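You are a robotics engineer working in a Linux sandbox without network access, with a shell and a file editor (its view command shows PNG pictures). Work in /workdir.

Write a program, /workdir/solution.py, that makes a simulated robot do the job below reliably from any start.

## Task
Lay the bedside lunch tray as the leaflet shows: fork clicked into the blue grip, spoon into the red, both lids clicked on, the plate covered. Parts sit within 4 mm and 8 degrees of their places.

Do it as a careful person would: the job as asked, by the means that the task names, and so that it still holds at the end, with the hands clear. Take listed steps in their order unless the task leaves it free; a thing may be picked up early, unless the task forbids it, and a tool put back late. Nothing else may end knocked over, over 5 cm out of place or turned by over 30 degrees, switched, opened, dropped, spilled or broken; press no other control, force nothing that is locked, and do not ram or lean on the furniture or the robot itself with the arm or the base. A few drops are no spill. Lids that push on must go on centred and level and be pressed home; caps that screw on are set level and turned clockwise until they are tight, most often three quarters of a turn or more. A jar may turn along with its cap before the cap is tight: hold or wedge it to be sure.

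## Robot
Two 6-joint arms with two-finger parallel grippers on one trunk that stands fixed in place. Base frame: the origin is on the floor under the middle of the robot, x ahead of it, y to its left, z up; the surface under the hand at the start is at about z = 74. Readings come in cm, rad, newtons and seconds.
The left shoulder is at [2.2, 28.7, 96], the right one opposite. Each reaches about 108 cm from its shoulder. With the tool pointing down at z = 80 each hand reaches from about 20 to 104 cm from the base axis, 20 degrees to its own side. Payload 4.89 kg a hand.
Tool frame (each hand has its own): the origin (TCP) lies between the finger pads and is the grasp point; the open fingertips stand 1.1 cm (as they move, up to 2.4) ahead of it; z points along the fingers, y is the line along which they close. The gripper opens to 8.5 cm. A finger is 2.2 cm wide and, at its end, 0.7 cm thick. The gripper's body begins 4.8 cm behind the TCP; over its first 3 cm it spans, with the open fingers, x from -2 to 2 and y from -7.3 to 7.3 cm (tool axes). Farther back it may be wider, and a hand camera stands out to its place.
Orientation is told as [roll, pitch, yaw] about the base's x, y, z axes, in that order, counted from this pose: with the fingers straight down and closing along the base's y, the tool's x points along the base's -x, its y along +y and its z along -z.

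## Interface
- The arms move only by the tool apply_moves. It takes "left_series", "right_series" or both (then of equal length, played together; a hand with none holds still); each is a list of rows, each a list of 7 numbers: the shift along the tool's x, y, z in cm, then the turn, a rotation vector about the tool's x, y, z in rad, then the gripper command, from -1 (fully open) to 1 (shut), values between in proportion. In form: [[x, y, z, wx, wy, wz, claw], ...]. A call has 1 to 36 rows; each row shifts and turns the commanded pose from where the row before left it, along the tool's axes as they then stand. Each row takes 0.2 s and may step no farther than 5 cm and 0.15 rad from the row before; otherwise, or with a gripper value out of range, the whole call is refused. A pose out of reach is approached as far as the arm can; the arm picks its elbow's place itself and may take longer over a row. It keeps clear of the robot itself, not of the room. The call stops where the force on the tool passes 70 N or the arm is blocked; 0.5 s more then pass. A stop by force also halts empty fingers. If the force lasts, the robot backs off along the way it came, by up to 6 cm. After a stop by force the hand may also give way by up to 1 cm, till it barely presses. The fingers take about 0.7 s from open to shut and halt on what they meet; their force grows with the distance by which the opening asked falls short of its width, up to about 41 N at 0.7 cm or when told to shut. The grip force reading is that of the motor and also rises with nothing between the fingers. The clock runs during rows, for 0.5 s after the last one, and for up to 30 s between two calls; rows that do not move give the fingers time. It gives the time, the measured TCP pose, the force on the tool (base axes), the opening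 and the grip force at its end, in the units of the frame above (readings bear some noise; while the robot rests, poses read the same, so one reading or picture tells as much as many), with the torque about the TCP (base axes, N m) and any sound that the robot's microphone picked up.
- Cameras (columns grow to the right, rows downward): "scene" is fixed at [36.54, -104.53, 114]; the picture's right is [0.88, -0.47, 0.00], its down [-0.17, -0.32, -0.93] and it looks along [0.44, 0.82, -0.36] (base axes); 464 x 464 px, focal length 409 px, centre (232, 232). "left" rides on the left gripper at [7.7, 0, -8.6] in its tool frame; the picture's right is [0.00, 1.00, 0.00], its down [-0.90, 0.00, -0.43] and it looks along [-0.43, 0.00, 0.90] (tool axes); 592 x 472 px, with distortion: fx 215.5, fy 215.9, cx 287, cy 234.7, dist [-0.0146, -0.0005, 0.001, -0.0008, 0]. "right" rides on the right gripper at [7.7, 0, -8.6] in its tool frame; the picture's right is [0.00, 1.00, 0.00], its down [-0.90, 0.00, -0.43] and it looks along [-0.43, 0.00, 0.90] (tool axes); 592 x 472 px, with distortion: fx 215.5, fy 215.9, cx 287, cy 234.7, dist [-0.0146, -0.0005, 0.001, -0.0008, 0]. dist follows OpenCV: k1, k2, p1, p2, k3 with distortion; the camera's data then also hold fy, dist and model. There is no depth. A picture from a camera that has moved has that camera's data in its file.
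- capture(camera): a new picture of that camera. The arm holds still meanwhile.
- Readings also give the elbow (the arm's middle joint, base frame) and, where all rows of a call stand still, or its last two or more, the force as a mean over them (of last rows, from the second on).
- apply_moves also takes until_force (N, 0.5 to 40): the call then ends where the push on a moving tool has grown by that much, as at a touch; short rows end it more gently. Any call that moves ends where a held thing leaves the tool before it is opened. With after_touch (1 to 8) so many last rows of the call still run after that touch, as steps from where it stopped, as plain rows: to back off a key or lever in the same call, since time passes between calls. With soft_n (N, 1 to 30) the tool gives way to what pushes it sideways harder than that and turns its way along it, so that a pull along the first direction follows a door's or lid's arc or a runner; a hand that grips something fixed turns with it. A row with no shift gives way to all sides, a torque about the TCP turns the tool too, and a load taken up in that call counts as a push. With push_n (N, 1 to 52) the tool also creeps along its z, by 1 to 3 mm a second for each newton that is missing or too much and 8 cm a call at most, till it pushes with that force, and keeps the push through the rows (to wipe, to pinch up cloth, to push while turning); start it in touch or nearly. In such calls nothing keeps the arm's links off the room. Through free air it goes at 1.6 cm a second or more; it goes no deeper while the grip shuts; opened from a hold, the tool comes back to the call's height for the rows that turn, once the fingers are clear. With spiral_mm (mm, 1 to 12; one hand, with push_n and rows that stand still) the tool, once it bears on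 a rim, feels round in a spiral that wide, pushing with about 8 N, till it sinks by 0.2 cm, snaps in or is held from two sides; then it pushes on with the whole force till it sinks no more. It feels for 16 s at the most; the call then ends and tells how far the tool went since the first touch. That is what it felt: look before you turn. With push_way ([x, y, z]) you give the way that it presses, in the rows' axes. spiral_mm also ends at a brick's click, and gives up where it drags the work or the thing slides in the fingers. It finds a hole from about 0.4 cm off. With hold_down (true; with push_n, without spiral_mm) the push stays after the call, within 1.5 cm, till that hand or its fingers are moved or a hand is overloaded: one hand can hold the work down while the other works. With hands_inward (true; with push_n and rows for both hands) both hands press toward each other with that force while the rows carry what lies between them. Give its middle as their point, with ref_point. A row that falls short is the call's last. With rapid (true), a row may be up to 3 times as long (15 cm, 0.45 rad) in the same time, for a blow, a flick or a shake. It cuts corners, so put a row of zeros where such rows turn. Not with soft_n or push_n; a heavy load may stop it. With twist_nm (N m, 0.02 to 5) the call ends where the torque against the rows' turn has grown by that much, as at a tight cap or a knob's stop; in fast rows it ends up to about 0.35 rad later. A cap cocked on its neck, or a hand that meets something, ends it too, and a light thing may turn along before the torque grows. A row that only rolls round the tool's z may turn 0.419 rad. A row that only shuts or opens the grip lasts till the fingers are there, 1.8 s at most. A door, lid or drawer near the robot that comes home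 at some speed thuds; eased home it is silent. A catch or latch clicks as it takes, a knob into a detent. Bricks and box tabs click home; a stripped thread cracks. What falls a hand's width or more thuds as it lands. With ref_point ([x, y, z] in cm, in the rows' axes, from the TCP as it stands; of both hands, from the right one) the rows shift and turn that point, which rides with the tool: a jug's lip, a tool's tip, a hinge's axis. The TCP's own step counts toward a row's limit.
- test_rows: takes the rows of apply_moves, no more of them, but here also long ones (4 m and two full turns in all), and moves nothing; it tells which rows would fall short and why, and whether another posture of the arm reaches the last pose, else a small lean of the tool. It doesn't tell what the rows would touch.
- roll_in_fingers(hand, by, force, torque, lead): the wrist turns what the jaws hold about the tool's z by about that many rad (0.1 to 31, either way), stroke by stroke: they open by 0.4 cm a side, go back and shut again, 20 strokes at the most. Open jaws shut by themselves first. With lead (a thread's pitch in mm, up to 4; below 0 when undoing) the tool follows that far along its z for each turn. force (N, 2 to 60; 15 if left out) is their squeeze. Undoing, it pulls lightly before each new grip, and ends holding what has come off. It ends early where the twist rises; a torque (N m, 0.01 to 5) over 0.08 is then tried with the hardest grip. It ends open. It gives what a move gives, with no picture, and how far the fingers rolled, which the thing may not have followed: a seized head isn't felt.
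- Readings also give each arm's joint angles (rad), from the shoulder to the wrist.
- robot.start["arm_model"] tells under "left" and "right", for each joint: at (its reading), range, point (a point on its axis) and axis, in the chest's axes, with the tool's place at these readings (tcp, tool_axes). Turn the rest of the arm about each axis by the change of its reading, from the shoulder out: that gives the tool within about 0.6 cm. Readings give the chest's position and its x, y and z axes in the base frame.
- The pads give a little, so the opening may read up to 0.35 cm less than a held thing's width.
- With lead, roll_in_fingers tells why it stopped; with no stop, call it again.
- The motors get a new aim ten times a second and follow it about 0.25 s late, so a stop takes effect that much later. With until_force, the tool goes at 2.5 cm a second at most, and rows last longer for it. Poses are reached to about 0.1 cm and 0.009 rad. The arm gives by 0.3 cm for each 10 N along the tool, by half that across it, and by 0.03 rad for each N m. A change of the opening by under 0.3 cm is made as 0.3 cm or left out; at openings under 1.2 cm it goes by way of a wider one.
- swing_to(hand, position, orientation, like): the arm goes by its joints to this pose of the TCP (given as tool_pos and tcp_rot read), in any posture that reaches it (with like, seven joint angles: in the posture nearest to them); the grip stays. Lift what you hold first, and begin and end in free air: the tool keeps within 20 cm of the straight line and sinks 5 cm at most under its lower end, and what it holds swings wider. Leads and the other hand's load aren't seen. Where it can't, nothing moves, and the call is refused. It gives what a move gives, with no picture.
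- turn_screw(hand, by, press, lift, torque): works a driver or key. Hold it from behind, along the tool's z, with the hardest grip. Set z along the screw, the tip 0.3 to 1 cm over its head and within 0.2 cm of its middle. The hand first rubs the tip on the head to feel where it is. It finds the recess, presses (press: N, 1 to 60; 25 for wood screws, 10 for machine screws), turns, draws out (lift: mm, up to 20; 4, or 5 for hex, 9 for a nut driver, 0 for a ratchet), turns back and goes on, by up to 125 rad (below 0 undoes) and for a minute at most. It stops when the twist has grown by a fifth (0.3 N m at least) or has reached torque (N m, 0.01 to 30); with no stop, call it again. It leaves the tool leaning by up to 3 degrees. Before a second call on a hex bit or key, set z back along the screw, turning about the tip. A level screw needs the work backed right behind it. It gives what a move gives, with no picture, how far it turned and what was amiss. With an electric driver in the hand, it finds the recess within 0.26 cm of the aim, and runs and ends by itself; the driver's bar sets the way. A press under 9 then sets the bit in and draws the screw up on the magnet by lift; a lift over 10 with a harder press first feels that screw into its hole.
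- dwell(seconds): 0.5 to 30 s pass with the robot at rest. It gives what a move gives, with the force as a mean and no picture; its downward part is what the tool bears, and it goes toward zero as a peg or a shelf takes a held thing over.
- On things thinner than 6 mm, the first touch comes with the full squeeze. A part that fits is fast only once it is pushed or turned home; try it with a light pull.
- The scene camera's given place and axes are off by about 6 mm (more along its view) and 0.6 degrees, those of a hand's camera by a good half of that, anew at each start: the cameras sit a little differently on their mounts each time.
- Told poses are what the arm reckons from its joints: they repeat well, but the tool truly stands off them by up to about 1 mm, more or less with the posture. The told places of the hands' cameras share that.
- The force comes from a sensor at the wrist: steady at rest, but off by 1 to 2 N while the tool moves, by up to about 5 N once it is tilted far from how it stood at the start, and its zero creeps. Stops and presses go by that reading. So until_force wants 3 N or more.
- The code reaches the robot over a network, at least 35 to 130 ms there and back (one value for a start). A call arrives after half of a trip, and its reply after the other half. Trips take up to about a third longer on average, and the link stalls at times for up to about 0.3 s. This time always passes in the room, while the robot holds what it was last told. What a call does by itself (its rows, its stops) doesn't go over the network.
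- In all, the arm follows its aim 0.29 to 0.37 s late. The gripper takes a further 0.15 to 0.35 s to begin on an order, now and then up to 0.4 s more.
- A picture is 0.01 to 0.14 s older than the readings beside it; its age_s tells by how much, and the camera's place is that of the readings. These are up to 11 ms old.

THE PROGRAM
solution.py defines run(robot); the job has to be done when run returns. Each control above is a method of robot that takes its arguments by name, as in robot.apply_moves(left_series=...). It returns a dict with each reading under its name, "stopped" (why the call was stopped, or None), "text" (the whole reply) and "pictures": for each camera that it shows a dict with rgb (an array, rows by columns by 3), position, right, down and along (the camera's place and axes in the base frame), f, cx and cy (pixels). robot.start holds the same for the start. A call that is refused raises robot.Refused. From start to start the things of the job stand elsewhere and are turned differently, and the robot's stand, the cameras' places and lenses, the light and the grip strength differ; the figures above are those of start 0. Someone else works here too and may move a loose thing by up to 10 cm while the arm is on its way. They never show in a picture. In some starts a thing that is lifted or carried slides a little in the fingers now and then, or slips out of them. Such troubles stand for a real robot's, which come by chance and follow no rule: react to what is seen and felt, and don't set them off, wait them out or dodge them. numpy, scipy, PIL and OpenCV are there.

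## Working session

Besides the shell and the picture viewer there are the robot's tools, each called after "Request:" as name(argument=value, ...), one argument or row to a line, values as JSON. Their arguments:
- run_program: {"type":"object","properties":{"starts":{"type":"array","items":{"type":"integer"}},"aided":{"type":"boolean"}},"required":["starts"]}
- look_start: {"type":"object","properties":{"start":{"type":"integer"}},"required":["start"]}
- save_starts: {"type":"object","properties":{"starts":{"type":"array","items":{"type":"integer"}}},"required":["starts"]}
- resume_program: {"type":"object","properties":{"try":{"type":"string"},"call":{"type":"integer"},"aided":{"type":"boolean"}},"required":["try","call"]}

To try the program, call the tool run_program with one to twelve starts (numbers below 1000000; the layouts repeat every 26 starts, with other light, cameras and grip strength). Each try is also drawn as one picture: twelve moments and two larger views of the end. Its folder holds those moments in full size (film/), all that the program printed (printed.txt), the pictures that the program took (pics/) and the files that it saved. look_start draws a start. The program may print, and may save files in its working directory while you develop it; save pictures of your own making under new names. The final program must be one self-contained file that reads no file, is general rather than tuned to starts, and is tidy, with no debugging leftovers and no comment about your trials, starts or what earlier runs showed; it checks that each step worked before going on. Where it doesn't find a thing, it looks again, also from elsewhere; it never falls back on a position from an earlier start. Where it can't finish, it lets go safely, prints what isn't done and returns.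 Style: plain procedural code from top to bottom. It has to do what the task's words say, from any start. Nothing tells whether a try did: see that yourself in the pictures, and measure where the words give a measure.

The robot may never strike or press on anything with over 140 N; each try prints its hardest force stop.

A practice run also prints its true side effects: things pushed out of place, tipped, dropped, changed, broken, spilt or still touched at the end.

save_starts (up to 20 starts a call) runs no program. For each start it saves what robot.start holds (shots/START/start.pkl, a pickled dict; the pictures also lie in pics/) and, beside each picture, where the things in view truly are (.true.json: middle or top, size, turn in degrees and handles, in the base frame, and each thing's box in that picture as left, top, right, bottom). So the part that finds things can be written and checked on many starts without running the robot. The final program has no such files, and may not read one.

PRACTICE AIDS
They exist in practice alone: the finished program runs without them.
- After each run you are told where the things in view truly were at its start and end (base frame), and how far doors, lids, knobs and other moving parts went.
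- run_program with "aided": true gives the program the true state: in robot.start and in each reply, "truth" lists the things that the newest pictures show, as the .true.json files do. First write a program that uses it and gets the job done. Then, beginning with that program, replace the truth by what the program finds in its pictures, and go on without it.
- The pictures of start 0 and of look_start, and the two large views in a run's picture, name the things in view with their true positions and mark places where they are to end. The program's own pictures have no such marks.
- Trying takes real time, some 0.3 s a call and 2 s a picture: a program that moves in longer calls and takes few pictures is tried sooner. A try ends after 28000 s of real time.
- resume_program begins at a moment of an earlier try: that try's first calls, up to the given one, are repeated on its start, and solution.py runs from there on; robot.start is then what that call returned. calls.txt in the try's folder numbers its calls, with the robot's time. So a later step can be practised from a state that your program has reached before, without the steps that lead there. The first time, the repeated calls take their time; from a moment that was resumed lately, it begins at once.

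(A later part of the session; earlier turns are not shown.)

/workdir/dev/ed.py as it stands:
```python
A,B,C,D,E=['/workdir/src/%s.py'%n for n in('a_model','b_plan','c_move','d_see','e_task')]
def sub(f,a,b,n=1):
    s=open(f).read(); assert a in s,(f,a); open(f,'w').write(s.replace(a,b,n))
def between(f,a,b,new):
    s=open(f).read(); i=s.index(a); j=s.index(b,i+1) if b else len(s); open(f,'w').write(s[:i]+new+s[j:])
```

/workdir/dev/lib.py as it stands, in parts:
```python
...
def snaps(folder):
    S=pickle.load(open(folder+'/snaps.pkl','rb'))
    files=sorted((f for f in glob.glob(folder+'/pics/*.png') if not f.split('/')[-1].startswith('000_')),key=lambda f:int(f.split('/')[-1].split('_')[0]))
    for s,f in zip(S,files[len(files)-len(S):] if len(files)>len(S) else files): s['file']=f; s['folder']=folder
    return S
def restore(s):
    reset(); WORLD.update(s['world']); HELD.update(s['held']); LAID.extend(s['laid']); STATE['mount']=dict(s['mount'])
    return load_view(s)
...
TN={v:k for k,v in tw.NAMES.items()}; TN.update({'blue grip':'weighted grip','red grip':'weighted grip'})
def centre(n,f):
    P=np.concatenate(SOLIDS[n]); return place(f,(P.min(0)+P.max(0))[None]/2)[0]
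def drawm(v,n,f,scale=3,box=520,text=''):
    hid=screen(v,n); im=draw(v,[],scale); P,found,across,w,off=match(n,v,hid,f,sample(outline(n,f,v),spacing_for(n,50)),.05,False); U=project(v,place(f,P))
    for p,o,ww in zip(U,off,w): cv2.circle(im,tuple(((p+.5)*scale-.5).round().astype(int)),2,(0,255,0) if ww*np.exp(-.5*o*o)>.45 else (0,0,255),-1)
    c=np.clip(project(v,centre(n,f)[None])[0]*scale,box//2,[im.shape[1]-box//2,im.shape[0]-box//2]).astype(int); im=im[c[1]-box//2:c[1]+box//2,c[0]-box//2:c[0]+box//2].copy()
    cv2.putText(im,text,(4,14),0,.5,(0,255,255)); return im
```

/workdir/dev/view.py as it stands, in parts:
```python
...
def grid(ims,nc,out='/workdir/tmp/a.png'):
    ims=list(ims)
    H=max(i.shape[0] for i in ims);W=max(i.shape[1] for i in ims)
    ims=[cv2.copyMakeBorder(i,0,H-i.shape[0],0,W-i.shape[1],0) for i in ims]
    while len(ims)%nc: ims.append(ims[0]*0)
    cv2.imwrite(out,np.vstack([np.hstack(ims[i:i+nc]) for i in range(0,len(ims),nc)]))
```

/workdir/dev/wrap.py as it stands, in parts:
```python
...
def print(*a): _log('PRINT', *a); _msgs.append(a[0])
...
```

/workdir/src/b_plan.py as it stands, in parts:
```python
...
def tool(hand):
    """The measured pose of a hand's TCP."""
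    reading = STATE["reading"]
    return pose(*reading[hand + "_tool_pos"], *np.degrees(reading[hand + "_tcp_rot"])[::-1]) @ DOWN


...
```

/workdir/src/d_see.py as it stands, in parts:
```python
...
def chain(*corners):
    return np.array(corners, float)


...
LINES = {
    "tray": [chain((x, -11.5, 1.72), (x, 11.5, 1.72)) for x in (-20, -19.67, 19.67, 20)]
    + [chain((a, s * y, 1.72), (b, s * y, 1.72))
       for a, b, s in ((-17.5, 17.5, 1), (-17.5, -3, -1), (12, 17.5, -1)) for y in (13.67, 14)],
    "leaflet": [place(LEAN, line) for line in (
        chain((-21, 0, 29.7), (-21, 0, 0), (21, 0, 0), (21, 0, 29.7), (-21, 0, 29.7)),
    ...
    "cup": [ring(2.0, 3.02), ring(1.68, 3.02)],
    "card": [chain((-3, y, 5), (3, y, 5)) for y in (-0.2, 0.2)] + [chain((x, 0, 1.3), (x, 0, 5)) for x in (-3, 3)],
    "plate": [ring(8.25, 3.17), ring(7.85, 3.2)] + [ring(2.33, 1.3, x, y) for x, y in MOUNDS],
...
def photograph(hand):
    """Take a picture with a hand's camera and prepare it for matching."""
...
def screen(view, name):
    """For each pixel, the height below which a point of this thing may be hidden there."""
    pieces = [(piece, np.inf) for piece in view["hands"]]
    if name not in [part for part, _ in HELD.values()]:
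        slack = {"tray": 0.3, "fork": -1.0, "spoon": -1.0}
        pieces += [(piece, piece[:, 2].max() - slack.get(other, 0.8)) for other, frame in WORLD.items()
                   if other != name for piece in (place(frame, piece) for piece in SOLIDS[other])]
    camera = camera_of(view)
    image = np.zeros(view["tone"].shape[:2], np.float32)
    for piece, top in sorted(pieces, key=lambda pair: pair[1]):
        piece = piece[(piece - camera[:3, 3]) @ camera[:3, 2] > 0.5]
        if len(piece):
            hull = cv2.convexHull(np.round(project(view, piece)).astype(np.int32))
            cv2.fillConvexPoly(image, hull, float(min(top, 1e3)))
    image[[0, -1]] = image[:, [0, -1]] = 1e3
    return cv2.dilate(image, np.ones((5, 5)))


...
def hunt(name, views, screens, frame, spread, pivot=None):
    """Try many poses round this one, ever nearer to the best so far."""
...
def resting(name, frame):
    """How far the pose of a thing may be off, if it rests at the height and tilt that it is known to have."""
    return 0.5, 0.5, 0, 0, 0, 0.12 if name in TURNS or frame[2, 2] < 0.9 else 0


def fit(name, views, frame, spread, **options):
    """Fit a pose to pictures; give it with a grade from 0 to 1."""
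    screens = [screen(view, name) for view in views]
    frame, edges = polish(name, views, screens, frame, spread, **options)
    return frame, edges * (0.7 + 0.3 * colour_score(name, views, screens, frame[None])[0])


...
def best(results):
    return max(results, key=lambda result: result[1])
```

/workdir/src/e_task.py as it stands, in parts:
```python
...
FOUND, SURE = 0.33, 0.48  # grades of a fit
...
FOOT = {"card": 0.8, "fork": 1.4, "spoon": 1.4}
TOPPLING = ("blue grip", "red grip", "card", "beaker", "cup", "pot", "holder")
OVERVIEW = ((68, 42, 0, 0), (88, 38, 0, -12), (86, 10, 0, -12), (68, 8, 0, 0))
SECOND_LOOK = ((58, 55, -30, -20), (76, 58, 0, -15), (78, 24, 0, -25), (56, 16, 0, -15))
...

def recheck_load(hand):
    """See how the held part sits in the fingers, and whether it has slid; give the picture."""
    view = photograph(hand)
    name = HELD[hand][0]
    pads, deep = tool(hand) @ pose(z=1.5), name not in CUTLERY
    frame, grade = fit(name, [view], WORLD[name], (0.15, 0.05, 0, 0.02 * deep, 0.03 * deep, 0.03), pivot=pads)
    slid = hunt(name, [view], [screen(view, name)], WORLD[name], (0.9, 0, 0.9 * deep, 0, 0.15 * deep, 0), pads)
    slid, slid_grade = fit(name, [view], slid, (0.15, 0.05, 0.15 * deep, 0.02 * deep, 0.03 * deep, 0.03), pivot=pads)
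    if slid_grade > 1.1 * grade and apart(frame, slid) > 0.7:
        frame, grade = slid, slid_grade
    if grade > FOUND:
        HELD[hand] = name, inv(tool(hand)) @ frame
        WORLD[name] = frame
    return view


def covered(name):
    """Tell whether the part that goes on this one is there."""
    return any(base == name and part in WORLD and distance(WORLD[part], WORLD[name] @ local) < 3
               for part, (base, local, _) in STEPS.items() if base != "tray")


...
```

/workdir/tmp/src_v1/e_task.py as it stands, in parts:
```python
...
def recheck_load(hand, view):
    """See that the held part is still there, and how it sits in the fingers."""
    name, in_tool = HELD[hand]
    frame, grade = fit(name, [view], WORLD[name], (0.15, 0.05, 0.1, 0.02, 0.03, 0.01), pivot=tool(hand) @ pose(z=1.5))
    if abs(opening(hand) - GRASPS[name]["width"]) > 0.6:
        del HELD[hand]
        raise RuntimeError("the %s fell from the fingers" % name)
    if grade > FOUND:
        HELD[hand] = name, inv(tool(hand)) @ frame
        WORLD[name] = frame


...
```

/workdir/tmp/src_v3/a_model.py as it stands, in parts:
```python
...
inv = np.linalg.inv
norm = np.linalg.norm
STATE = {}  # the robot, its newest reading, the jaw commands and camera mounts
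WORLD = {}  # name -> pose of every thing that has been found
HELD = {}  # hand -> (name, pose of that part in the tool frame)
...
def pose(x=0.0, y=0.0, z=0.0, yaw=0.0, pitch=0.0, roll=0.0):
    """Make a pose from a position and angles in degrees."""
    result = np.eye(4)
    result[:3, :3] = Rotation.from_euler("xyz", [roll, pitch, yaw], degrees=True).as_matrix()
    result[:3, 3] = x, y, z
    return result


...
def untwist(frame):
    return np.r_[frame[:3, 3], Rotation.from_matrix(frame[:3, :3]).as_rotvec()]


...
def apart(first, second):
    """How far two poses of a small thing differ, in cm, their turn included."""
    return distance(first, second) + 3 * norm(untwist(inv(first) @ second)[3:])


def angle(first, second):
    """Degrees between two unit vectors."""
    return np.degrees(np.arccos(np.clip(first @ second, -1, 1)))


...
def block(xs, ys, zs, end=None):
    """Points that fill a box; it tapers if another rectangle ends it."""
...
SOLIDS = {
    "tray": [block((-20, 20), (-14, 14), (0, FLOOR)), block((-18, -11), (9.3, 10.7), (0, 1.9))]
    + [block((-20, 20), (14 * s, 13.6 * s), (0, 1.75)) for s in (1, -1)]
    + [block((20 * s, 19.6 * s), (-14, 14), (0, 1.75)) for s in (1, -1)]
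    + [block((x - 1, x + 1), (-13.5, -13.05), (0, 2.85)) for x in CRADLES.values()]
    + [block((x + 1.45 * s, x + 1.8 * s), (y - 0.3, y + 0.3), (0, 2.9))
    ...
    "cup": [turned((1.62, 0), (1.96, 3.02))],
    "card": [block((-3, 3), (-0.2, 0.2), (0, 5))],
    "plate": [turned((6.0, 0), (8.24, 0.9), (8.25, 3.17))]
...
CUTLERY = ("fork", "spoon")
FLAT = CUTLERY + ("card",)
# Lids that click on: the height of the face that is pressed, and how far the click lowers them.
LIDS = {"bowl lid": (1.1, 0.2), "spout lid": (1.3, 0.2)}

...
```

```bash
cd /workdir/dev; cat > t_ld4.py <<'EOF'
from lib import *
ims=[]
for a in sys.argv[1:]:
    d,ids=a.split(':'); S={s['id']:s for s in snaps('../runs/'+d)}
    for i in map(int,ids.split(',')):
        s=S[i]; v=restore(s); n='card'; b=WORLD[n]; v['hands']=[]
        t=min([t for t in s['truth'] if t['name']==TN[n]],key=lambda t:norm(t['centre']-centre(n,b)))
        f=pose(*(t['centre']-centre(n,b)))@b
        print(t, (inv(tool(s['hand']))@f)[:3,3], untwist(STATE['mount'][s['hand']]))
        ims.append(drawm(v,n,f,4,720,text=str(i)))
        for sp in ((.3,.1,.3,.02,.1,.03),(.3,.1,0,.02,.1,.03)):
            g,gr=fit(n,[v],f,sp,pivot=tool(s['hand'])@pose(z=1.5)); print('  ',(centre(n,g)-t['centre']).round(2),'%.0f %.2f'%(angle(g[:3,2],(0,0,1)),gr))
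grid(ims,2)
EOF
python t_ld4.py 022_start118:239,241 022_start121:239 022_start122:244
```

```text
{'name': 'diet card', 'centre': [85.1, 12.6, 79.8], 'size': [6.0, 0.4, 5.0], 'yaw': -82.0, 'tilt': 0, 'foot_top_z': [77.3, 82.3]} [-0.016 -0.039  4.05 ] [-0.335 -0.091  0.714  0.002  0.004 -0.006]
   [ 0.08  0.09 -0.29] 2 0.74
   [-0.16  0.1   0.  ] 1 0.57
{'name': 'diet card', 'centre': [54.2, -10.5, 79.9], 'size': [6.0, 0.4, 5.0], 'yaw': -84.0, 'tilt': 0, 'foot_top_z': [77.4, 82.4]} [ 0.025 -0.058  4.07 ] [-0.335 -0.091  0.714  0.002  0.004 -0.006]
   [ 0.16  0.1  -0.22] 1 0.75
   [-0.03  0.12  0.  ] 2 0.63
{'name': 'diet card', 'centre': [84.5, 15.5, 79.8], 'size': [6.0, 0.4, 5.0], 'yaw': -75.0, 'tilt': 0, 'foot_top_z': [77.3, 82.3]} [0.01  0.069 4.01 ] [-0.365 -0.062  0.46   0.005  0.005  0.008]
   [ 0.17 -0.18 -0.27] 1 0.72
   [-0.07 -0.16 -0.  ] 1 0.59
{'name': 'diet card', 'centre': [88.7, 7.7, 79.8], 'size': [6.0, 0.4, 5.0], 'yaw': -87.0, 'tilt': 0, 'foot_top_z': [77.3, 82.3]} [ 0.54  -0.063  4.038] [-0.34  -0.013  0.446  0.009  0.002 -0.004]
   [ 0.12  0.11 -0.13] 0 0.82
   [-0.02  0.1  -0.  ] 1 0.73
```

View /workdir/tmp/a.png

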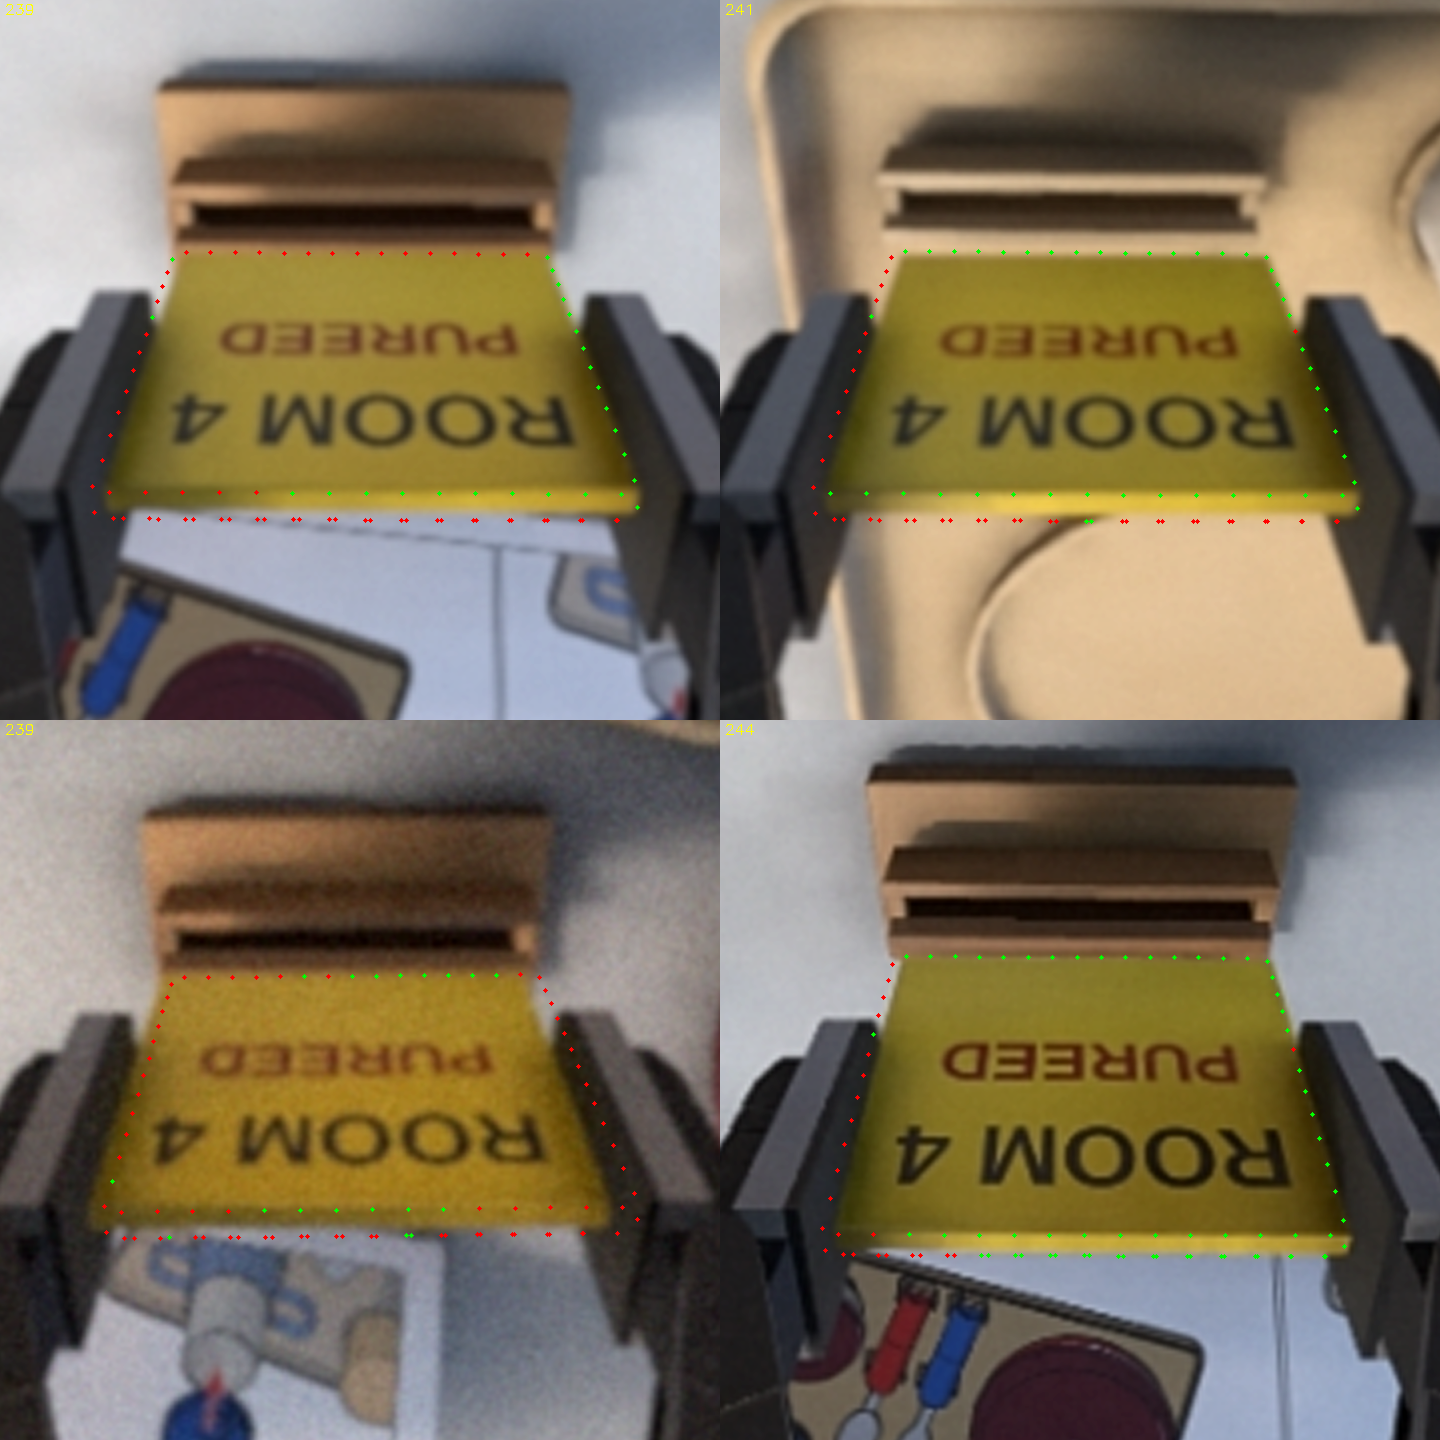

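```bash
cd /workdir/dev; cat fitfing.py | head -60; cat > t_near.py <<'EOF'
from lib import *
for d in sorted(sum((glob.glob('../runs/'+a) for a in sys.argv[1:]),[])):
    if not os.path.exists(d+'/snaps.pkl'): continue
    S=snaps(d); R={'left':[],'right':[]}
    for s in S:
        if not s['tag'].startswith('take') or s['held']: continue
        n=s['tag'].split('/')[0].split(':')[1]
        if n not in('pot','cup','bowl lid','beaker','holder','cover','spout lid','blue grip','red grip'): continue
        v=restore(s); T=[t for t in s['truth'] if t['name']==TN[n]]
        if not T or WORLD[n][2,2]<.99: continue
        f,g=fit(n,[v],WORLD[n],resting(n,WORLD[n])); t=min(T,key=lambda t:norm(t['centre']-centre(n,f)))
        e=centre(n,f)-t['centre']; e[2]=0
        if norm(e)<.7: R[s['hand']].append(e@tool(s['hand'])[:3,:3])
    for h in R:
        if R[h]: print(d[8:],h,len(R[h]),'err tool xy',np.mean(R[h],0)[:2].round(2),'sd',np.std(R[h],0)[:2].round(2),'mount',untwist(S[-1]['mount'][h]).round(3))
EOF
python t_near.py '022_*' '021_*' '020_*'
```

```text
import sys; sys.path.insert(0,'/workdir/dev')
from fit0 import *
import fit0
fit0.MASK[3:-3,3:-3]=0
from scipy.sparse import lil_matrix
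a=np.arcsin(0.4303)
NOM=dict(position=np.array([7.685,0,-8.566]),right=[0,1,0],down=[-np.cos(a),0,-np.sin(a)],along=[-np.sin(a),0,np.cos(a)])
def toolcam(p,m): return camof({**p,**NOM},m)
pics=[load(f'shots/{s}/start.pkl')['pictures'][h] for s in range(26) for h in('left','right')]
c=toolcam(pics[0],np.zeros(6))
def back(u,v,ax,val):
    r=rays(c,np.array([u,v],float)); return c['c']+r*(val-c['c'][ax])/r[ax]
# left finger in picture (y<0); bright side on the normal's plus side
L=[((195,267.5,0,1.1),(204,267.5,0,1.1)),((207,272,1,-4.25),(210.5,288,1,-4.25)),((208.5,303,0,-1.1),(187,351,0,-1.1)),
   ((149,316,0,0.7),(170,285,0,0.7)),((8,401,0,1.1),(48,355,0,1.1)),((176,367,0,1.9),(190,400,0,1.9)),((237,383,0,3.0),(258,383,0,3.0))]
E0=np.array([[back(*e) for e in l] for l in L])
def normals(E):
    out=[]
    for p,q in E:
        n=np.cross(p-c['c'],q-c['c']); out.append(n/np.linalg.norm(n))
    return np.array(out)
N0=normals(E0)
def pts(e):
    E=E0+e.reshape(-1,2,1)*N0[:,None]
    P=[];T=[]
    for p,q in E:
        for s in(1,-1):
            m=np.array([1,s,1]); P.append(np.linspace(p*m,q*m,5)); T.append(np.tile(s*(q-p)*m/np.linalg.norm(q-p),(5,1)))
    return np.concatenate(P),np.concatenate(T),E
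if __name__=='__main__':
    n=len(pics); x=np.zeros(14+6*n)
    for reach in(14,9,5,3,3):
        P,T,E=pts(x[:14]); obs=[]
        for i,p in enumerate(pics):
            uv,nn,s,v,ok=profile(toolcam(p,x[14+6*i:20+6*i]),P,T,reach+3)
            R=gaussian_filter1d(v.mean(2),2,axis=1,order=1,mode='nearest')
            d,w=peak(R[:,5:-5],s[5:-5]); w=np.clip((w-1.5)/3,0,1)*ok
            if reach>9: w[50:]=0
            obs.append((uv+d[:,None]*nn,nn,w))
        def res(x):
            P=pts(x[:14])[0]
            return np.concatenate([np.r_[((project(toolcam(p,x[14+6*i:20+6*i]),P)-q)*nn).sum(1)*w,x[14+6*i:20+6*i]/[.5,.5,.5,.008,.008,.008]] for i,(p,(q,nn,w)) in enumerate(zip(pics,obs))])
        Sp=lil_matrix((76*n,len(x)),dtype=int); Sp[:,:14]=1
        for i in range(n): Sp[76*i:76*i+76,14+6*i:20+6*i]=1
        x=least_squares(res,x,loss='soft_l1' ,f_scale=max(0.5,reach/6),x_scale='jac',jac_sparsity=Sp,max_nfev=40).x
        r=res(x).reshape(n,76)[:,:70]; M=x[14:].reshape(-1,6)
        print(reach,np.round([np.median(np.abs(a[a!=0])) if (a!=0).any() else 0 for a in np.split(r,7,1)],2),np.round(x[:14],2),np.round(M.mean(0),3),np.round(M.std(0),4))
    print(np.round(pts(x[:14])[2],2).reshape(-1,6).tolist()); print(np.round(M[24:26],4))
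    pickle.dump(x,open('tmp/fing.pkl','wb'))
020_start0 left 6 err tool xy [0.02 0.02] sd [0.03 0.03] mount [ 0.376  0.415  0.872  0.007  0.007 -0.003]
020_start0 right 24 err tool xy [-0.11  0.13] sd [0.08 0.05] mount [ 0.206  0.223  0.487  0.012 -0.001  0.002]
020_start1 left 6 err tool xy [-0.07 -0.03] sd [0.04 0.04] mount [ 0.124  0.155  0.268  0.004  0.006 -0.001]
020_start1 right 23 err tool xy [0.02 0.06] sd [0.05 0.04] mount [ 0.081  0.166 -0.242 -0.005  0.     0.002]
020_start4 left 10 err tool xy [-0.15 -0.03] sd [0.02 0.06] mount [ 0.075  0.056  0.153 -0.002  0.001 -0.005]
020_start4 right 25 err tool xy [-0.04 -0.1 ] sd [0.11 0.06] mount [ 0.257  0.015  0.446 -0.001  0.003 -0.002]
021_start0 left 2 err tool xy [0.11 0.1 ] sd [0.   0.01] mount [ 0.358  0.311  0.82   0.005  0.006 -0.003]
021_start0 right 21 err tool xy [-0.09  0.01] sd [0.05 0.06] mount [ 0.132  0.168  0.461  0.011 -0.002  0.002]
021_start10 left 4 err tool xy [-0.01 -0.06] sd [0.01 0.05] mount [ 0.099  0.139 -0.288  0.002  0.003  0.007]
021_start10 right 16 err tool xy [ 0.02 -0.03] sd [0.05 0.05] mount [-0.273  0.001  0.655  0.005  0.006  0.001]
021_start2 left 10 err tool xy [ 0.03 -0.03] sd [0.05 0.05] mount [ 0.261 -0.014  0.542  0.007 -0.003 -0.003]
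021_start2 right 12 err tool xy [0.01 0.09] sd [0.05 0.04] mount [-0.367  0.146 -0.703  0.013  0.     0.   ]
021_start3 left 10 err tool xy [-0.05  0.04] sd [0.03 0.02] mount [-0.268 -0.244 -0.198 -0.001  0.001 -0.003]
021_start3 right 14 err tool xy [0.02 0.06] sd [0.06 0.03] mount [ 0.009  0.283 -0.292  0.004  0.001 -0.   ]
021_start5 left 4 err tool xy [ 0.08 -0.03] sd [0.02 0.05] mount [ 0.16   0.153 -0.163 -0.002  0.004 -0.004]
021_start5 right 16 err tool xy [-0.01  0.08] sd [0.06 0.04] mount [-0.152  0.036  0.211  0.003 -0.    -0.005]
021_start6 left 6 err tool xy [-0.05  0.03] sd [0.01 0.02] mount [ 0.112  0.167 -0.144 -0.001 -0.003 -0.005]
021_start6 right 14 err tool xy [-0.04 -0.03] sd [0.05 0.04] mount [-0.057 -0.181 -0.421  0.007  0.002 -0.   ]
022_start111 left 2 err tool xy [-0.06 -0.02] sd [0.01 0.01] mount [-0.111  0.237 -0.458  0.007 -0.002 -0.004]
022_start111 right 16 err tool xy [ 0.03 -0.06] sd [0.06 0.05] mount [-0.04   0.007 -0.276 -0.     0.004 -0.007]
022_start114 left 4 err tool xy [-0.07  0.04] sd [0.02 0.1 ] mount [ 0.688 -0.133 -0.199  0.002 -0.011 -0.001]
022_start114 right 14 err tool xy [0.07 0.04] sd [0.02 0.04] mount [-0.033  0.239 -0.321  0.003 -0.007 -0.005]
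022_start118 left 8 err tool xy [-0.02 -0.05] sd [0.09 0.03] mount [-0.335 -0.091  0.714  0.002  0.004 -0.006]
022_start118 right 10 err tool xy [-0.    0.01] sd [0.05 0.05] mount [-0.397  0.108 -0.493  0.001  0.003 -0.003]
022_start119 left 2 err tool xy [-0.08 -0.12] sd [0.01 0.02] mount [-0.246  0.402  0.279  0.002 -0.001  0.004]
022_start119 right 16 err tool xy [ 0.03 -0.09] sd [0.08 0.05] mount [-0.268 -0.168 -0.096  0.004  0.    -0.003]
022_start120 left 8 err tool xy [-0.06  0.09] sd [0.04 0.08] mount [-0.049 -0.292  0.387  0.003  0.001  0.002]
022_start120 right 10 err tool xy [0.   0.01] sd [0.05 0.02] mount [ 0.108  0.265 -0.283  0.006  0.003 -0.002]
022_start121 left 38 err tool xy [-0.05 -0.07] sd [0.03 0.09] mount [-0.365 -0.062  0.46   0.005  0.005  0.008]
022_start121 right 12 err tool xy [0.11 0.01] sd [0.03 0.06] mount [-0.199 -0.133 -0.483 -0.002 -0.006 -0.003]
022_start122 left 6 err tool xy [-0.03  0.02] sd [0.02 0.02] mount [-0.34  -0.013  0.446  0.009  0.002 -0.004]
022_start122 right 13 err tool xy [-0.01 -0.01] sd [0.04 0.05] mount [-0.047 -0.174  0.584 -0.002 -0.003  0.001]
```

```bash
cd /workdir/dev; cat > t_ld5.py <<'EOF'
from lib import *
import lib
def setcard(w,th,h):
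    SOLIDS['card']=[block((-w,w),(-th,th),(0,h))]
    LINES['card']=[chain((-w,y,h),(w,y,h)) for y in(-th,th)]+[chain((x,0,1.3),(x,0,h)) for x in(-w,w)]
for d in sorted(sum((glob.glob('../runs/'+a) for a in sys.argv[1:]),[])):
    if not os.path.exists(d+'/snaps.pkl'): continue
    k=0
    for s in snaps(d):
        if not s['tag'].startswith('recheck_load') or not s['held'] or s['held'][s['hand']][0]!='card': continue
        n='card'; T=[t for t in s['truth'] if t['name']==TN[n]]
        if not T or T[0]['tilt']>3 or k>1: continue
        k+=1; t=T[0]; out=[]
        for m in((3,.2,5),(2.95,.17,5),(2.92,.15,5)):
            setcard(*m); v=restore(s); v['hands']=[]; b=WORLD[n]; f=pose(*(t['centre']-centre(n,b)))@b
            g,gr=fit(n,[v],f,(.3,.2,.5,.02,.1,.03),pivot=tool(s['hand'])@pose(z=1.5)); out.append('%s %.0f %.2f'%(((centre(n,g)-t['centre'])@tool(s['hand'])[:3,:3]).round(2),angle(g[:3,2],(0,0,1)),gr))
        print(d[8:],s['id'],'mz %.2f'%STATE['mount'][s['hand']][2,3],*out,sep=' | ')
EOF
python t_ld5.py '022_*' '021_*' '020_*'
```

```text
021_start0 | 621 | mz 0.82 | [-0.01  0.06  0.1 ] 2 0.68 | [ 0.12  0.07 -0.02] 1 0.65 | [ 0.19  0.06 -0.06] 2 0.66
021_start0 | 1273 | mz 0.46 | [-0.22  0.08  0.23] 2 0.76 | [-0.09  0.08  0.07] 1 0.76 | [-0.01  0.08 -0.03] 1 0.74
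021_start10 | 842 | mz -0.29 | [-0.07  0.02  0.18] 1 0.80 | [0.07 0.02 0.03] 0 0.79 | [ 0.15  0.02 -0.07] 1 0.78
021_start10 | 885 | mz -0.29 | [-0.16  0.01  0.21] 1 0.84 | [-0.02  0.01  0.04] 0 0.83 | [ 0.06  0.01 -0.06] 1 0.82
021_start2 | 1117 | mz 0.54 | [-0.09  0.05  0.18] 0 0.79 | [0.06 0.05 0.02] 1 0.78 | [ 0.15  0.05 -0.09] 2 0.77
021_start3 | 748 | mz -0.29 | [-0.09  0.07  0.15] 1 0.79 | [ 0.05  0.07 -0.01] 0 0.77 | [ 0.12  0.07 -0.1 ] 1 0.74
021_start3 | 750 | mz -0.29 | [-0.08  0.    0.16] 2 0.82 | [0.05 0.   0.  ] 1 0.81 | [ 0.13  0.   -0.09] 0 0.79
021_start5 | 449 | mz -0.16 | [-0.04 -0.04  0.18] 1 0.80 | [ 0.1  -0.04  0.02] 1 0.79 | [ 0.18 -0.04 -0.07] 2 0.79
021_start5 | 491 | mz -0.16 | [-0.04 -0.06  0.09] 1 0.83 | [ 0.1  -0.06 -0.08] 1 0.82 | [ 0.19 -0.06 -0.18] 1 0.80
021_start6 | 435 | mz -0.14 | [-0.12  0.01  0.21] 1 0.79 | [0.02 0.01 0.05] 1 0.78 | [ 0.1   0.01 -0.04] 2 0.76
022_start111 | 244 | mz -0.28 | [-0.09 -0.06  0.2 ] 0 0.83 | [ 0.06 -0.06  0.02] 0 0.84 | [ 0.15 -0.06 -0.09] 1 0.82
022_start111 | 246 | mz -0.28 | [-0.09 -0.05  0.21] 1 0.83 | [ 0.06 -0.05  0.04] 1 0.83 | [ 0.15 -0.05 -0.07] 0 0.81
022_start114 | 243 | mz -0.20 | [-0.22  0.24  0.14] 1 0.74 | [-0.08  0.25 -0.01] 1 0.72 | [-0.18  0.16  0.1 ] 1 0.61
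022_start114 | 245 | mz -0.20 | [-0.24  0.22  0.15] 1 0.66 | [-0.11  0.23  0.01] 2 0.64 | [-0.02  0.24 -0.09] 3 0.65
022_start118 | 239 | mz 0.71 | [-0.09  0.08  0.29] 2 0.74 | [0.05 0.07 0.12] 2 0.77 | [0.14 0.07 0.02] 2 0.76
022_start118 | 241 | mz 0.71 | [-0.17  0.08  0.22] 1 0.75 | [-0.02  0.07  0.06] 1 0.81 | [ 0.07  0.07 -0.04] 1 0.82
022_start119 | 237 | mz -0.10 | [-0.13 -0.11  0.19] 1 0.74 | [ 0.01 -0.12  0.03] 1 0.72 | [ 0.09 -0.12 -0.06] 2 0.70
022_start119 | 239 | mz -0.10 | [-0.21 -0.07  0.14] 4 0.75 | [-0.08 -0.07 -0.  ] 2 0.74 | [ 0.   -0.08 -0.09] 1 0.73
022_start120 | 237 | mz 0.39 | [-0.29  0.08  0.18] 0 0.80 | [-0.15  0.07  0.02] 1 0.79 | [-0.06  0.07 -0.08] 1 0.77
022_start120 | 239 | mz 0.39 | [-0.17  0.09  0.25] 6 0.81 | [-0.09  0.09  0.05] 1 0.82 | [ 0.    0.09 -0.05] 1 0.82
022_start121 | 239 | mz 0.46 | [-0.12 -0.22  0.27] 1 0.72 | [ 0.03 -0.23  0.1 ] 0 0.74 | [ 0.12 -0.23 -0.  ] 0 0.74
022_start121 | 241 | mz 0.46 | [-0.13 -0.15  0.19] 2 0.71 | [ 0.02 -0.16  0.03] 2 0.72 | [ 0.11 -0.16 -0.07] 2 0.72
022_start122 | 244 | mz 0.45 | [-0.1   0.1   0.15] 0 0.82 | [ 0.04  0.1  -0.02] 0 0.83 | [ 0.13  0.09 -0.12] 1 0.82
022_start122 | 246 | mz 0.45 | [-0.15  0.07  0.23] 1 0.81 | [-0.01  0.06  0.06] 1 0.83 | [ 0.08  0.05 -0.04] 0 0.82
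```

```bash
cd /workdir/dev; python - <<'EOF'
from ed import *
sub(A,'"card": [block((-3, 3), (-0.2, 0.2), (0, 5))],','"card": [block((-2.95, 2.95), (-0.17, 0.17), (0, 5))],')
sub(D,'''"card": [chain((-3, y, 5), (3, y, 5)) for y in (-0.2, 0.2)] + [chain((x, 0, 1.3), (x, 0, 5)) for x in (-3, 3)],''','''"card": [chain((-2.95, y, 5), (2.95, y, 5)) for y in (-0.17, 0.17)]
    + [chain((x, 0, 1.3), (x, 0, 5)) for x in (-2.95, 2.95)],''')
EOF
cat > t_ld6.py <<'EOF'
from lib import *
R={}
for d in sorted(sum((glob.glob('../runs/'+a) for a in sys.argv[1:]),[])):
    if not os.path.exists(d+'/snaps.pkl'): continue
    K={}
    for s in snaps(d):
        if not s['tag'].startswith('recheck_load') or not s['held']: continue
        n=s['held'][s['hand']][0]; T=[t for t in s['truth'] if t['name']==TN[n]]
        K[n]=K.get(n,0)+1
        if not T or K[n]>2 or n in CUTLERY: continue
        for un in(0,1):
            v=restore(s); b=WORLD[n]; t=min(T,key=lambda t:norm(t['centre']-centre(n,b))); f=pose(*(t['centre']-centre(n,b)))@b
            if abs(angle(b[:3,2],(0,0,1))-t['tilt'])>4: continue
            if un: v['hands']=[]
            g,gr=fit(n,[v],f,(.3,.2,.5,.02,.1,.03),pivot=tool(s['hand'])@pose(z=1.5))
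            R.setdefault((n,un),[]).append(np.r_[(centre(n,g)-t['centre'])@tool(s['hand'])[:3,:3],angle(g[:3,2],(0,0,1))-t['tilt'],gr])
for k,r in sorted(R.items()): r=np.array(r); print(k,len(r),'median',np.median(r,0).round(2),'sd',r.std(0).round(2))
EOF
python t_ld6.py '022_*' '021_*' '020_*'
```

```text
('beaker', 0) 26 median [-0.1  -0.    0.25  1.    0.6 ] sd [0.11 0.08 0.18 0.51 0.08]
('beaker', 1) 26 median [-0.01 -0.   -0.01  0.2   0.72] sd [0.09 0.09 0.06 0.54 0.06]
('blue grip', 0) 25 median [-0.08 -0.    0.01  0.51  0.8 ] sd [0.1  0.1  0.14 1.33 0.05]
('blue grip', 1) 25 median [-0.08  0.    0.02  0.64  0.79] sd [0.09 0.11 0.11 0.75 0.05]
('bowl', 0) 26 median [-0.01  0.02  0.01  0.21  0.65] sd [0.07 0.07 0.04 0.44 0.04]
('bowl', 1) 26 median [0.01 0.02 0.01 0.3  0.56] sd [0.07 0.08 0.06 0.55 0.05]
('bowl lid', 0) 26 median [0.02 0.03 0.03 0.25 0.6 ] sd [0.09 0.06 0.05 0.54 0.05]
('bowl lid', 1) 26 median [0.02 0.01 0.04 0.29 0.51] sd [0.09 0.06 0.05 0.47 0.05]
('card', 0) 24 median [ 0.03  0.03 -0.04  1.14  0.74] sd [0.11 0.1  0.13 2.02 0.06]
('card', 1) 24 median [0.04 0.04 0.03 0.45 0.79] sd [0.07 0.11 0.04 0.84 0.05]
('cover', 0) 24 median [-0.04  0.03  0.    0.39  0.55] sd [0.07 0.09 0.05 0.5  0.05]
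('cover', 1) 24 median [-0.03  0.01 -0.    0.48  0.51] sd [0.07 0.09 0.05 0.48 0.04]
('cup', 0) 24 median [-0.11 -0.02  0.14  0.76  0.65] sd [0.1  0.08 0.15 0.75 0.09]
('cup', 1) 24 median [-0.08 -0.02  0.11  0.6   0.66] sd [0.05 0.08 0.07 0.82 0.1 ]
('holder', 0) 25 median [0.01 0.03 0.03 0.46 0.61] sd [0.07 0.05 0.06 0.98 0.05]
('holder', 1) 25 median [0.05 0.03 0.02 0.43 0.64] sd [0.06 0.05 0.05 0.56 0.04]
('plate', 0) 26 median [ 0.02  0.06 -0.01  0.15  0.48] sd [0.07 0.11 0.08 0.4  0.05]
('plate', 1) 26 median [ 0.02  0.04 -0.    0.14  0.43] sd [0.07 0.11 0.07 0.44 0.04]
('pot', 0) 23 median [-0.08 -0.02  0.1   0.51  0.73] sd [0.12 0.07 0.08 0.47 0.06]
('pot', 1) 23 median [-0.08 -0.02  0.1   0.5   0.68] sd [0.11 0.07 0.08 0.46 0.04]
('red grip', 0) 25 median [-0.07 -0.03  0.05  0.21  0.72] sd [0.09 0.08 0.2  1.43 0.1 ]
('red grip', 1) 25 median [-0.07 -0.02  0.04  0.33  0.68] sd [0.09 0.08 0.14 1.94 0.1 ]
('spout lid', 0) 26 median [ 0.03  0.01 -0.07  0.66  0.61] sd [0.07 0.08 0.05 0.81 0.1 ]
('spout lid', 1) 26 median [ 0.01  0.   -0.04  0.63  0.59] sd [0.07 0.08 0.05 0.81 0.09]
```

```bash
cd /workdir/dev; python - <<'EOF'
from ed import *
sub(D,'''    pieces = [(piece, np.inf) for piece in view["hands"]]
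    if name not in [part for part, _ in HELD.values()]:
''','''    held = name in [part for part, _ in HELD.values()]
    pieces = [] if held and name in SLIM else [(piece, np.inf) for piece in view["hands"]]
    if not held:
''')
sub(A,'FLAT = CUTLERY + ("card",)\n','FLAT = CUTLERY + ("card",)\nSLIM = ("blue grip", "red grip", "card", "beaker", "cup", "pot", "holder")  # fit between the jaws, and can topple\n')
sub(E,'TOPPLING = ("blue grip", "red grip", "card", "beaker", "cup", "pot", "holder")\n','')
sub(E,'TOPPLING','SLIM',9)
between(E,'def recheck_load','def covered','''def recheck_load(hand):
    """See how the held part sits in the fingers, and whether it has slid; give the picture."""
    view = photograph(hand)
    name, in_tool = HELD[hand]
    pads, deep = tool(hand) @ pose(z=1.5), name not in CUTLERY
    frame, grade = fit(name, [view], WORLD[name], (0.15, 0.05, 0, 0.02 * deep, 0.05 * deep, 0.03), pivot=pads)
    slid = hunt(name, [view], [screen(view, name)], WORLD[name], (0.9, 0, 0.9 * deep, 0, 0.15 * deep, 0), pads)
    slid, slid_grade = best(fit(name, [view], start, (0.15, 0.05, 0.15 * deep, 0.02 * deep, 0.05 * deep, 0.03), pivot=pads)
                            for start in (frame, slid))
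    if slid_grade > 1.05 * grade and apart(frame, slid) > 0.35:
        frame, grade = slid, slid_grade
    if grade < 0.2:
        HELD[hand] = name, inv(tool(hand)) @ pose(z=-3.0) @ WORLD[name]
        raise RuntimeError("the %s has turned in the fingers" % name)
    if grade > FOUND:
        HELD[hand] = name, inv(tool(hand)) @ frame
        WORLD[name] = frame
    return view


''')
sub(E,'name, in_tool = HELD[hand]\n    pads','name = HELD[hand][0]\n    pads')
EOF
python t_ldall.py '022_*' '021_*' 2>&1 | tail -60
```

```text
021_start0 385 spoon e 12.11 -> 12.15 g 0.42 tilt 85/90
021_start0 392 spoon e 17.48 -> 17.48 g 0.41 tilt 90/90
021_start0 448 pot e 0.76 -> 0.56 g 0.44 tilt 5/3
021_start0 452 pot e 0.79 -> 0.57 g 0.53 tilt 6/1
022_start121 1238 holder e 2.29 -> 2.29 g 0.13 tilt 0/93
022_start122 469 spout lid e 0.09 -> 0.09 g 0.24 tilt 0/1
blue grip 30 err before [0.14 0.22] after [0.13 0.27] grade [0.64 0.68 0.78]
red grip 30 err before [0.14 0.23] after [0.16 0.25] grade [0.45 0.58 0.72]
fork 24 err before [0.15 0.4 ] after [0.16 0.4 ] grade [0.41 0.45 0.53]
spoon 26 err before [0.14 0.36] after [0.13 0.26] grade [0.41 0.46 0.54]
pot 54 err before [0.11 0.81] after [0.12 0.35] grade [0.44 0.55 0.61]
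cup 142 err before [0.11 0.21] after [0.12 0.22] grade [0.41 0.62 0.65]
card 74 err before [0.17 0.56] after [0.15 0.26] grade [0.55 0.62 0.75]
plate 129 err before [0.1  0.29] after [0.09 0.23] grade [0.38 0.45 0.49]
cover 30 err before [0.13 0.18] after [0.13 0.15] grade [0.41 0.46 0.53]
bowl 54 err before [0.11 0.15] after [0.11 0.15] grade [0.55 0.61 0.66]
bowl lid 28 err before [0.09 0.18] after [0.1  0.16] grade [0.45 0.53 0.59]
holder 32 err before [0.12 0.23] after [0.13 0.19] grade [0.13 0.51 0.6 ]
beaker 39 err before [0.12 0.42] after [0.12 0.16] grade [0.6  0.65 0.74]
spout lid 27 err before [0.1  0.17] after [0.11 0.17] grade [0.24 0.39 0.58]
```

```bash
cd /workdir/dev; cat > t_ld7.py <<'EOF'
from lib import *
L=[]
for d in sorted(sum((glob.glob('../runs/'+a) for a in sys.argv[2:]),[])):
    if not os.path.exists(d+'/snaps.pkl'): continue
    for s in snaps(d):
        if s['tag'].startswith('recheck_load') and s['held'] and s['held'][s['hand']][0]==sys.argv[1]:
            v=restore(s); n=sys.argv[1]; f,g=fit(n,[v],WORLD[n],(.15,.05,0,.02,.05,.03)); L.append((g,drawm(v,n,f,3,450,'%s %d %.2f'%(d[8:],s['id'],g))))
L.sort(key=lambda x:x[0]); grid([l[1] for l in L[:4]+L[-2:]],3)
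EOF
python t_ld7.py "spout lid" '022_*' '021_*'
```

```text
(no output)
```

View /workdir/tmp/a.png

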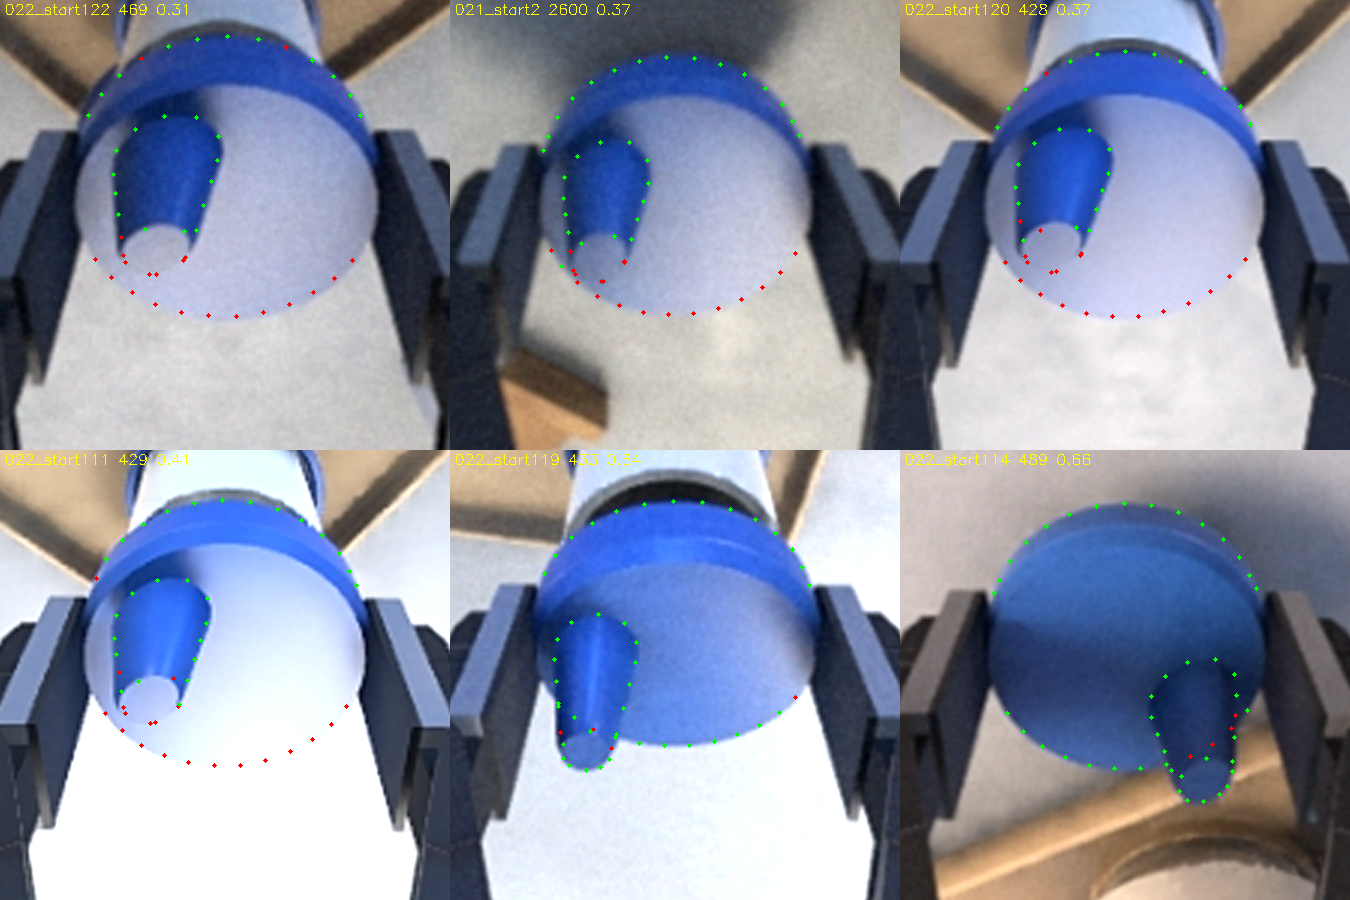

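```bash
cd /workdir/dev; python - <<'EOF'
from ed import *
sub(A,'SLIM = ("blue grip", "red grip", "card", "beaker", "cup", "pot", "holder")  # fit between the jaws, and can topple\n','TOPPLING = ("blue grip", "red grip", "card", "beaker", "cup", "pot", "holder")\nSLIM = TOPPLING + ("spout lid",)  # held between the jaws, which hide nothing of them\n')
sub(E,'SLIM','TOPPLING',9)
EOF
cat > t_gr4.py <<'EOF'
from lib import *
R={}
for d in sorted(sum((glob.glob('../runs/'+a) for a in sys.argv[1:]),[])):
    if not os.path.exists(d+'/snaps.pkl'): continue
    K={}
    for s in snaps(d):
        k,n=s['tag'].split('/')[0].split(':')
        if k not in('take','lay') or s['held']: continue
        K[k,n]=K.get((k,n),0)+1
        T=[t for t in s['truth'] if t['name']==TN[n]]
        if not T or K[k,n]>3: continue
        v=restore(s); t=min(T,key=lambda t:norm(t['centre']-centre(n,WORLD[n])))
        f,g=fit(n,[v],WORLD[n],resting(n,WORLD[n])); e=norm(centre(n,f)-t['centre'])
        if e<.45 or n in CUTLERY: R.setdefault((n,k),[]).append((g,e,d[8:]+':%d'%s['id']))
for k,r in sorted(R.items()): r.sort(); print(k,len(r),np.percentile([x[0] for x in r],(0,10,50)).round(2),'e',np.percentile([x[1] for x in r],(50,90)).round(2),r[0][2])
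EOF
python t_gr4.py '022_*' '021_*' '020_*'
```

```text
('beaker', 'lay') 12 [0.7  0.71 0.75] e [0.1  0.14] 022_start121:1320
('beaker', 'take') 37 [0.63 0.71 0.74] e [0.09 0.15] 020_start0:414
('blue grip', 'lay') 13 [0.78 0.83 0.84] e [0.14 0.2 ] 021_start2:98
('blue grip', 'take') 39 [0.7  0.72 0.8 ] e [0.15 0.25] 021_start2:44
('bowl', 'lay') 15 [0.74 0.75 0.78] e [0.12 0.28] 022_start121:1078
('bowl', 'take') 39 [0.57 0.72 0.76] e [0.11 0.17] 020_start0:306
('bowl lid', 'lay') 13 [0.51 0.54 0.66] e [0.1  0.21] 021_start0:919
('bowl lid', 'take') 35 [0.49 0.63 0.69] e [0.09 0.17] 020_start0:336
('card', 'lay') 11 [0.55 0.62 0.76] e [0.13 0.21] 021_start0:634
('card', 'take') 36 [0.57 0.64 0.74] e [0.12 0.24] 020_start4:321
('cover', 'lay') 14 [0.42 0.48 0.67] e [0.12 0.22] 022_start121:2698
('cover', 'take') 34 [0.3  0.47 0.58] e [0.13 0.19] 020_start0:284
('cup', 'lay') 13 [0.46 0.73 0.79] e [0.17 0.29] 021_start2:666
('cup', 'take') 38 [0.66 0.68 0.76] e [0.11 0.17] 020_start0:222
('fork', 'take') 31 [0.45 0.57 0.67] e [0.19 0.24] 021_start6:178
('holder', 'lay') 13 [0.61 0.66 0.7 ] e [0.14 0.22] 021_start2:2312
('holder', 'take') 40 [0.49 0.64 0.72] e [0.13 0.16] 020_start4:691
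('plate', 'lay') 15 [0.28 0.39 0.62] e [0.16 0.36] 021_start2:1557
('plate', 'take') 42 [0.4  0.54 0.62] e [0.11 0.21] 020_start0:251
('pot', 'lay') 13 [0.58 0.63 0.71] e [0.11 0.26] 021_start10:618
('pot', 'take') 35 [0.49 0.54 0.66] e [0.08 0.13] 022_start118:186
('red grip', 'lay') 12 [0.8  0.8  0.83] e [0.13 0.25] 022_start118:83
('red grip', 'take') 36 [0.62 0.66 0.73] e [0.14 0.3 ] 022_start114:70
('spoon', 'take') 30 [0.45 0.57 0.66] e [0.17 0.25] 021_start0:368
('spout lid', 'lay') 13 [0.52 0.54 0.62] e [0.09 0.14] 022_start122:478
('spout lid', 'take') 38 [0.46 0.51 0.63] e [0.11 0.18] 020_start1:508
```

```bash
cd /workdir/dev; cat > t_sh.py <<'EOF'
from lib import *
ims=[]
for a in sys.argv[1:]:
    d,i,n=a.split(':'); s={s['id']:s for s in snaps('../runs/'+d)}[int(i)]; v=restore(s)
    f,g=fit(n,[v],WORLD[n],resting(n,WORLD[n])); ims.append(drawm(v,n,f,2,560,'%s %.2f'%(a,g)))
grid(ims,2)
EOF
python t_sh.py 020_start0:284:cover 022_start121:2698:cover 021_start2:1557:plate 020_start0:251:plate
```

```text
(no output)
```

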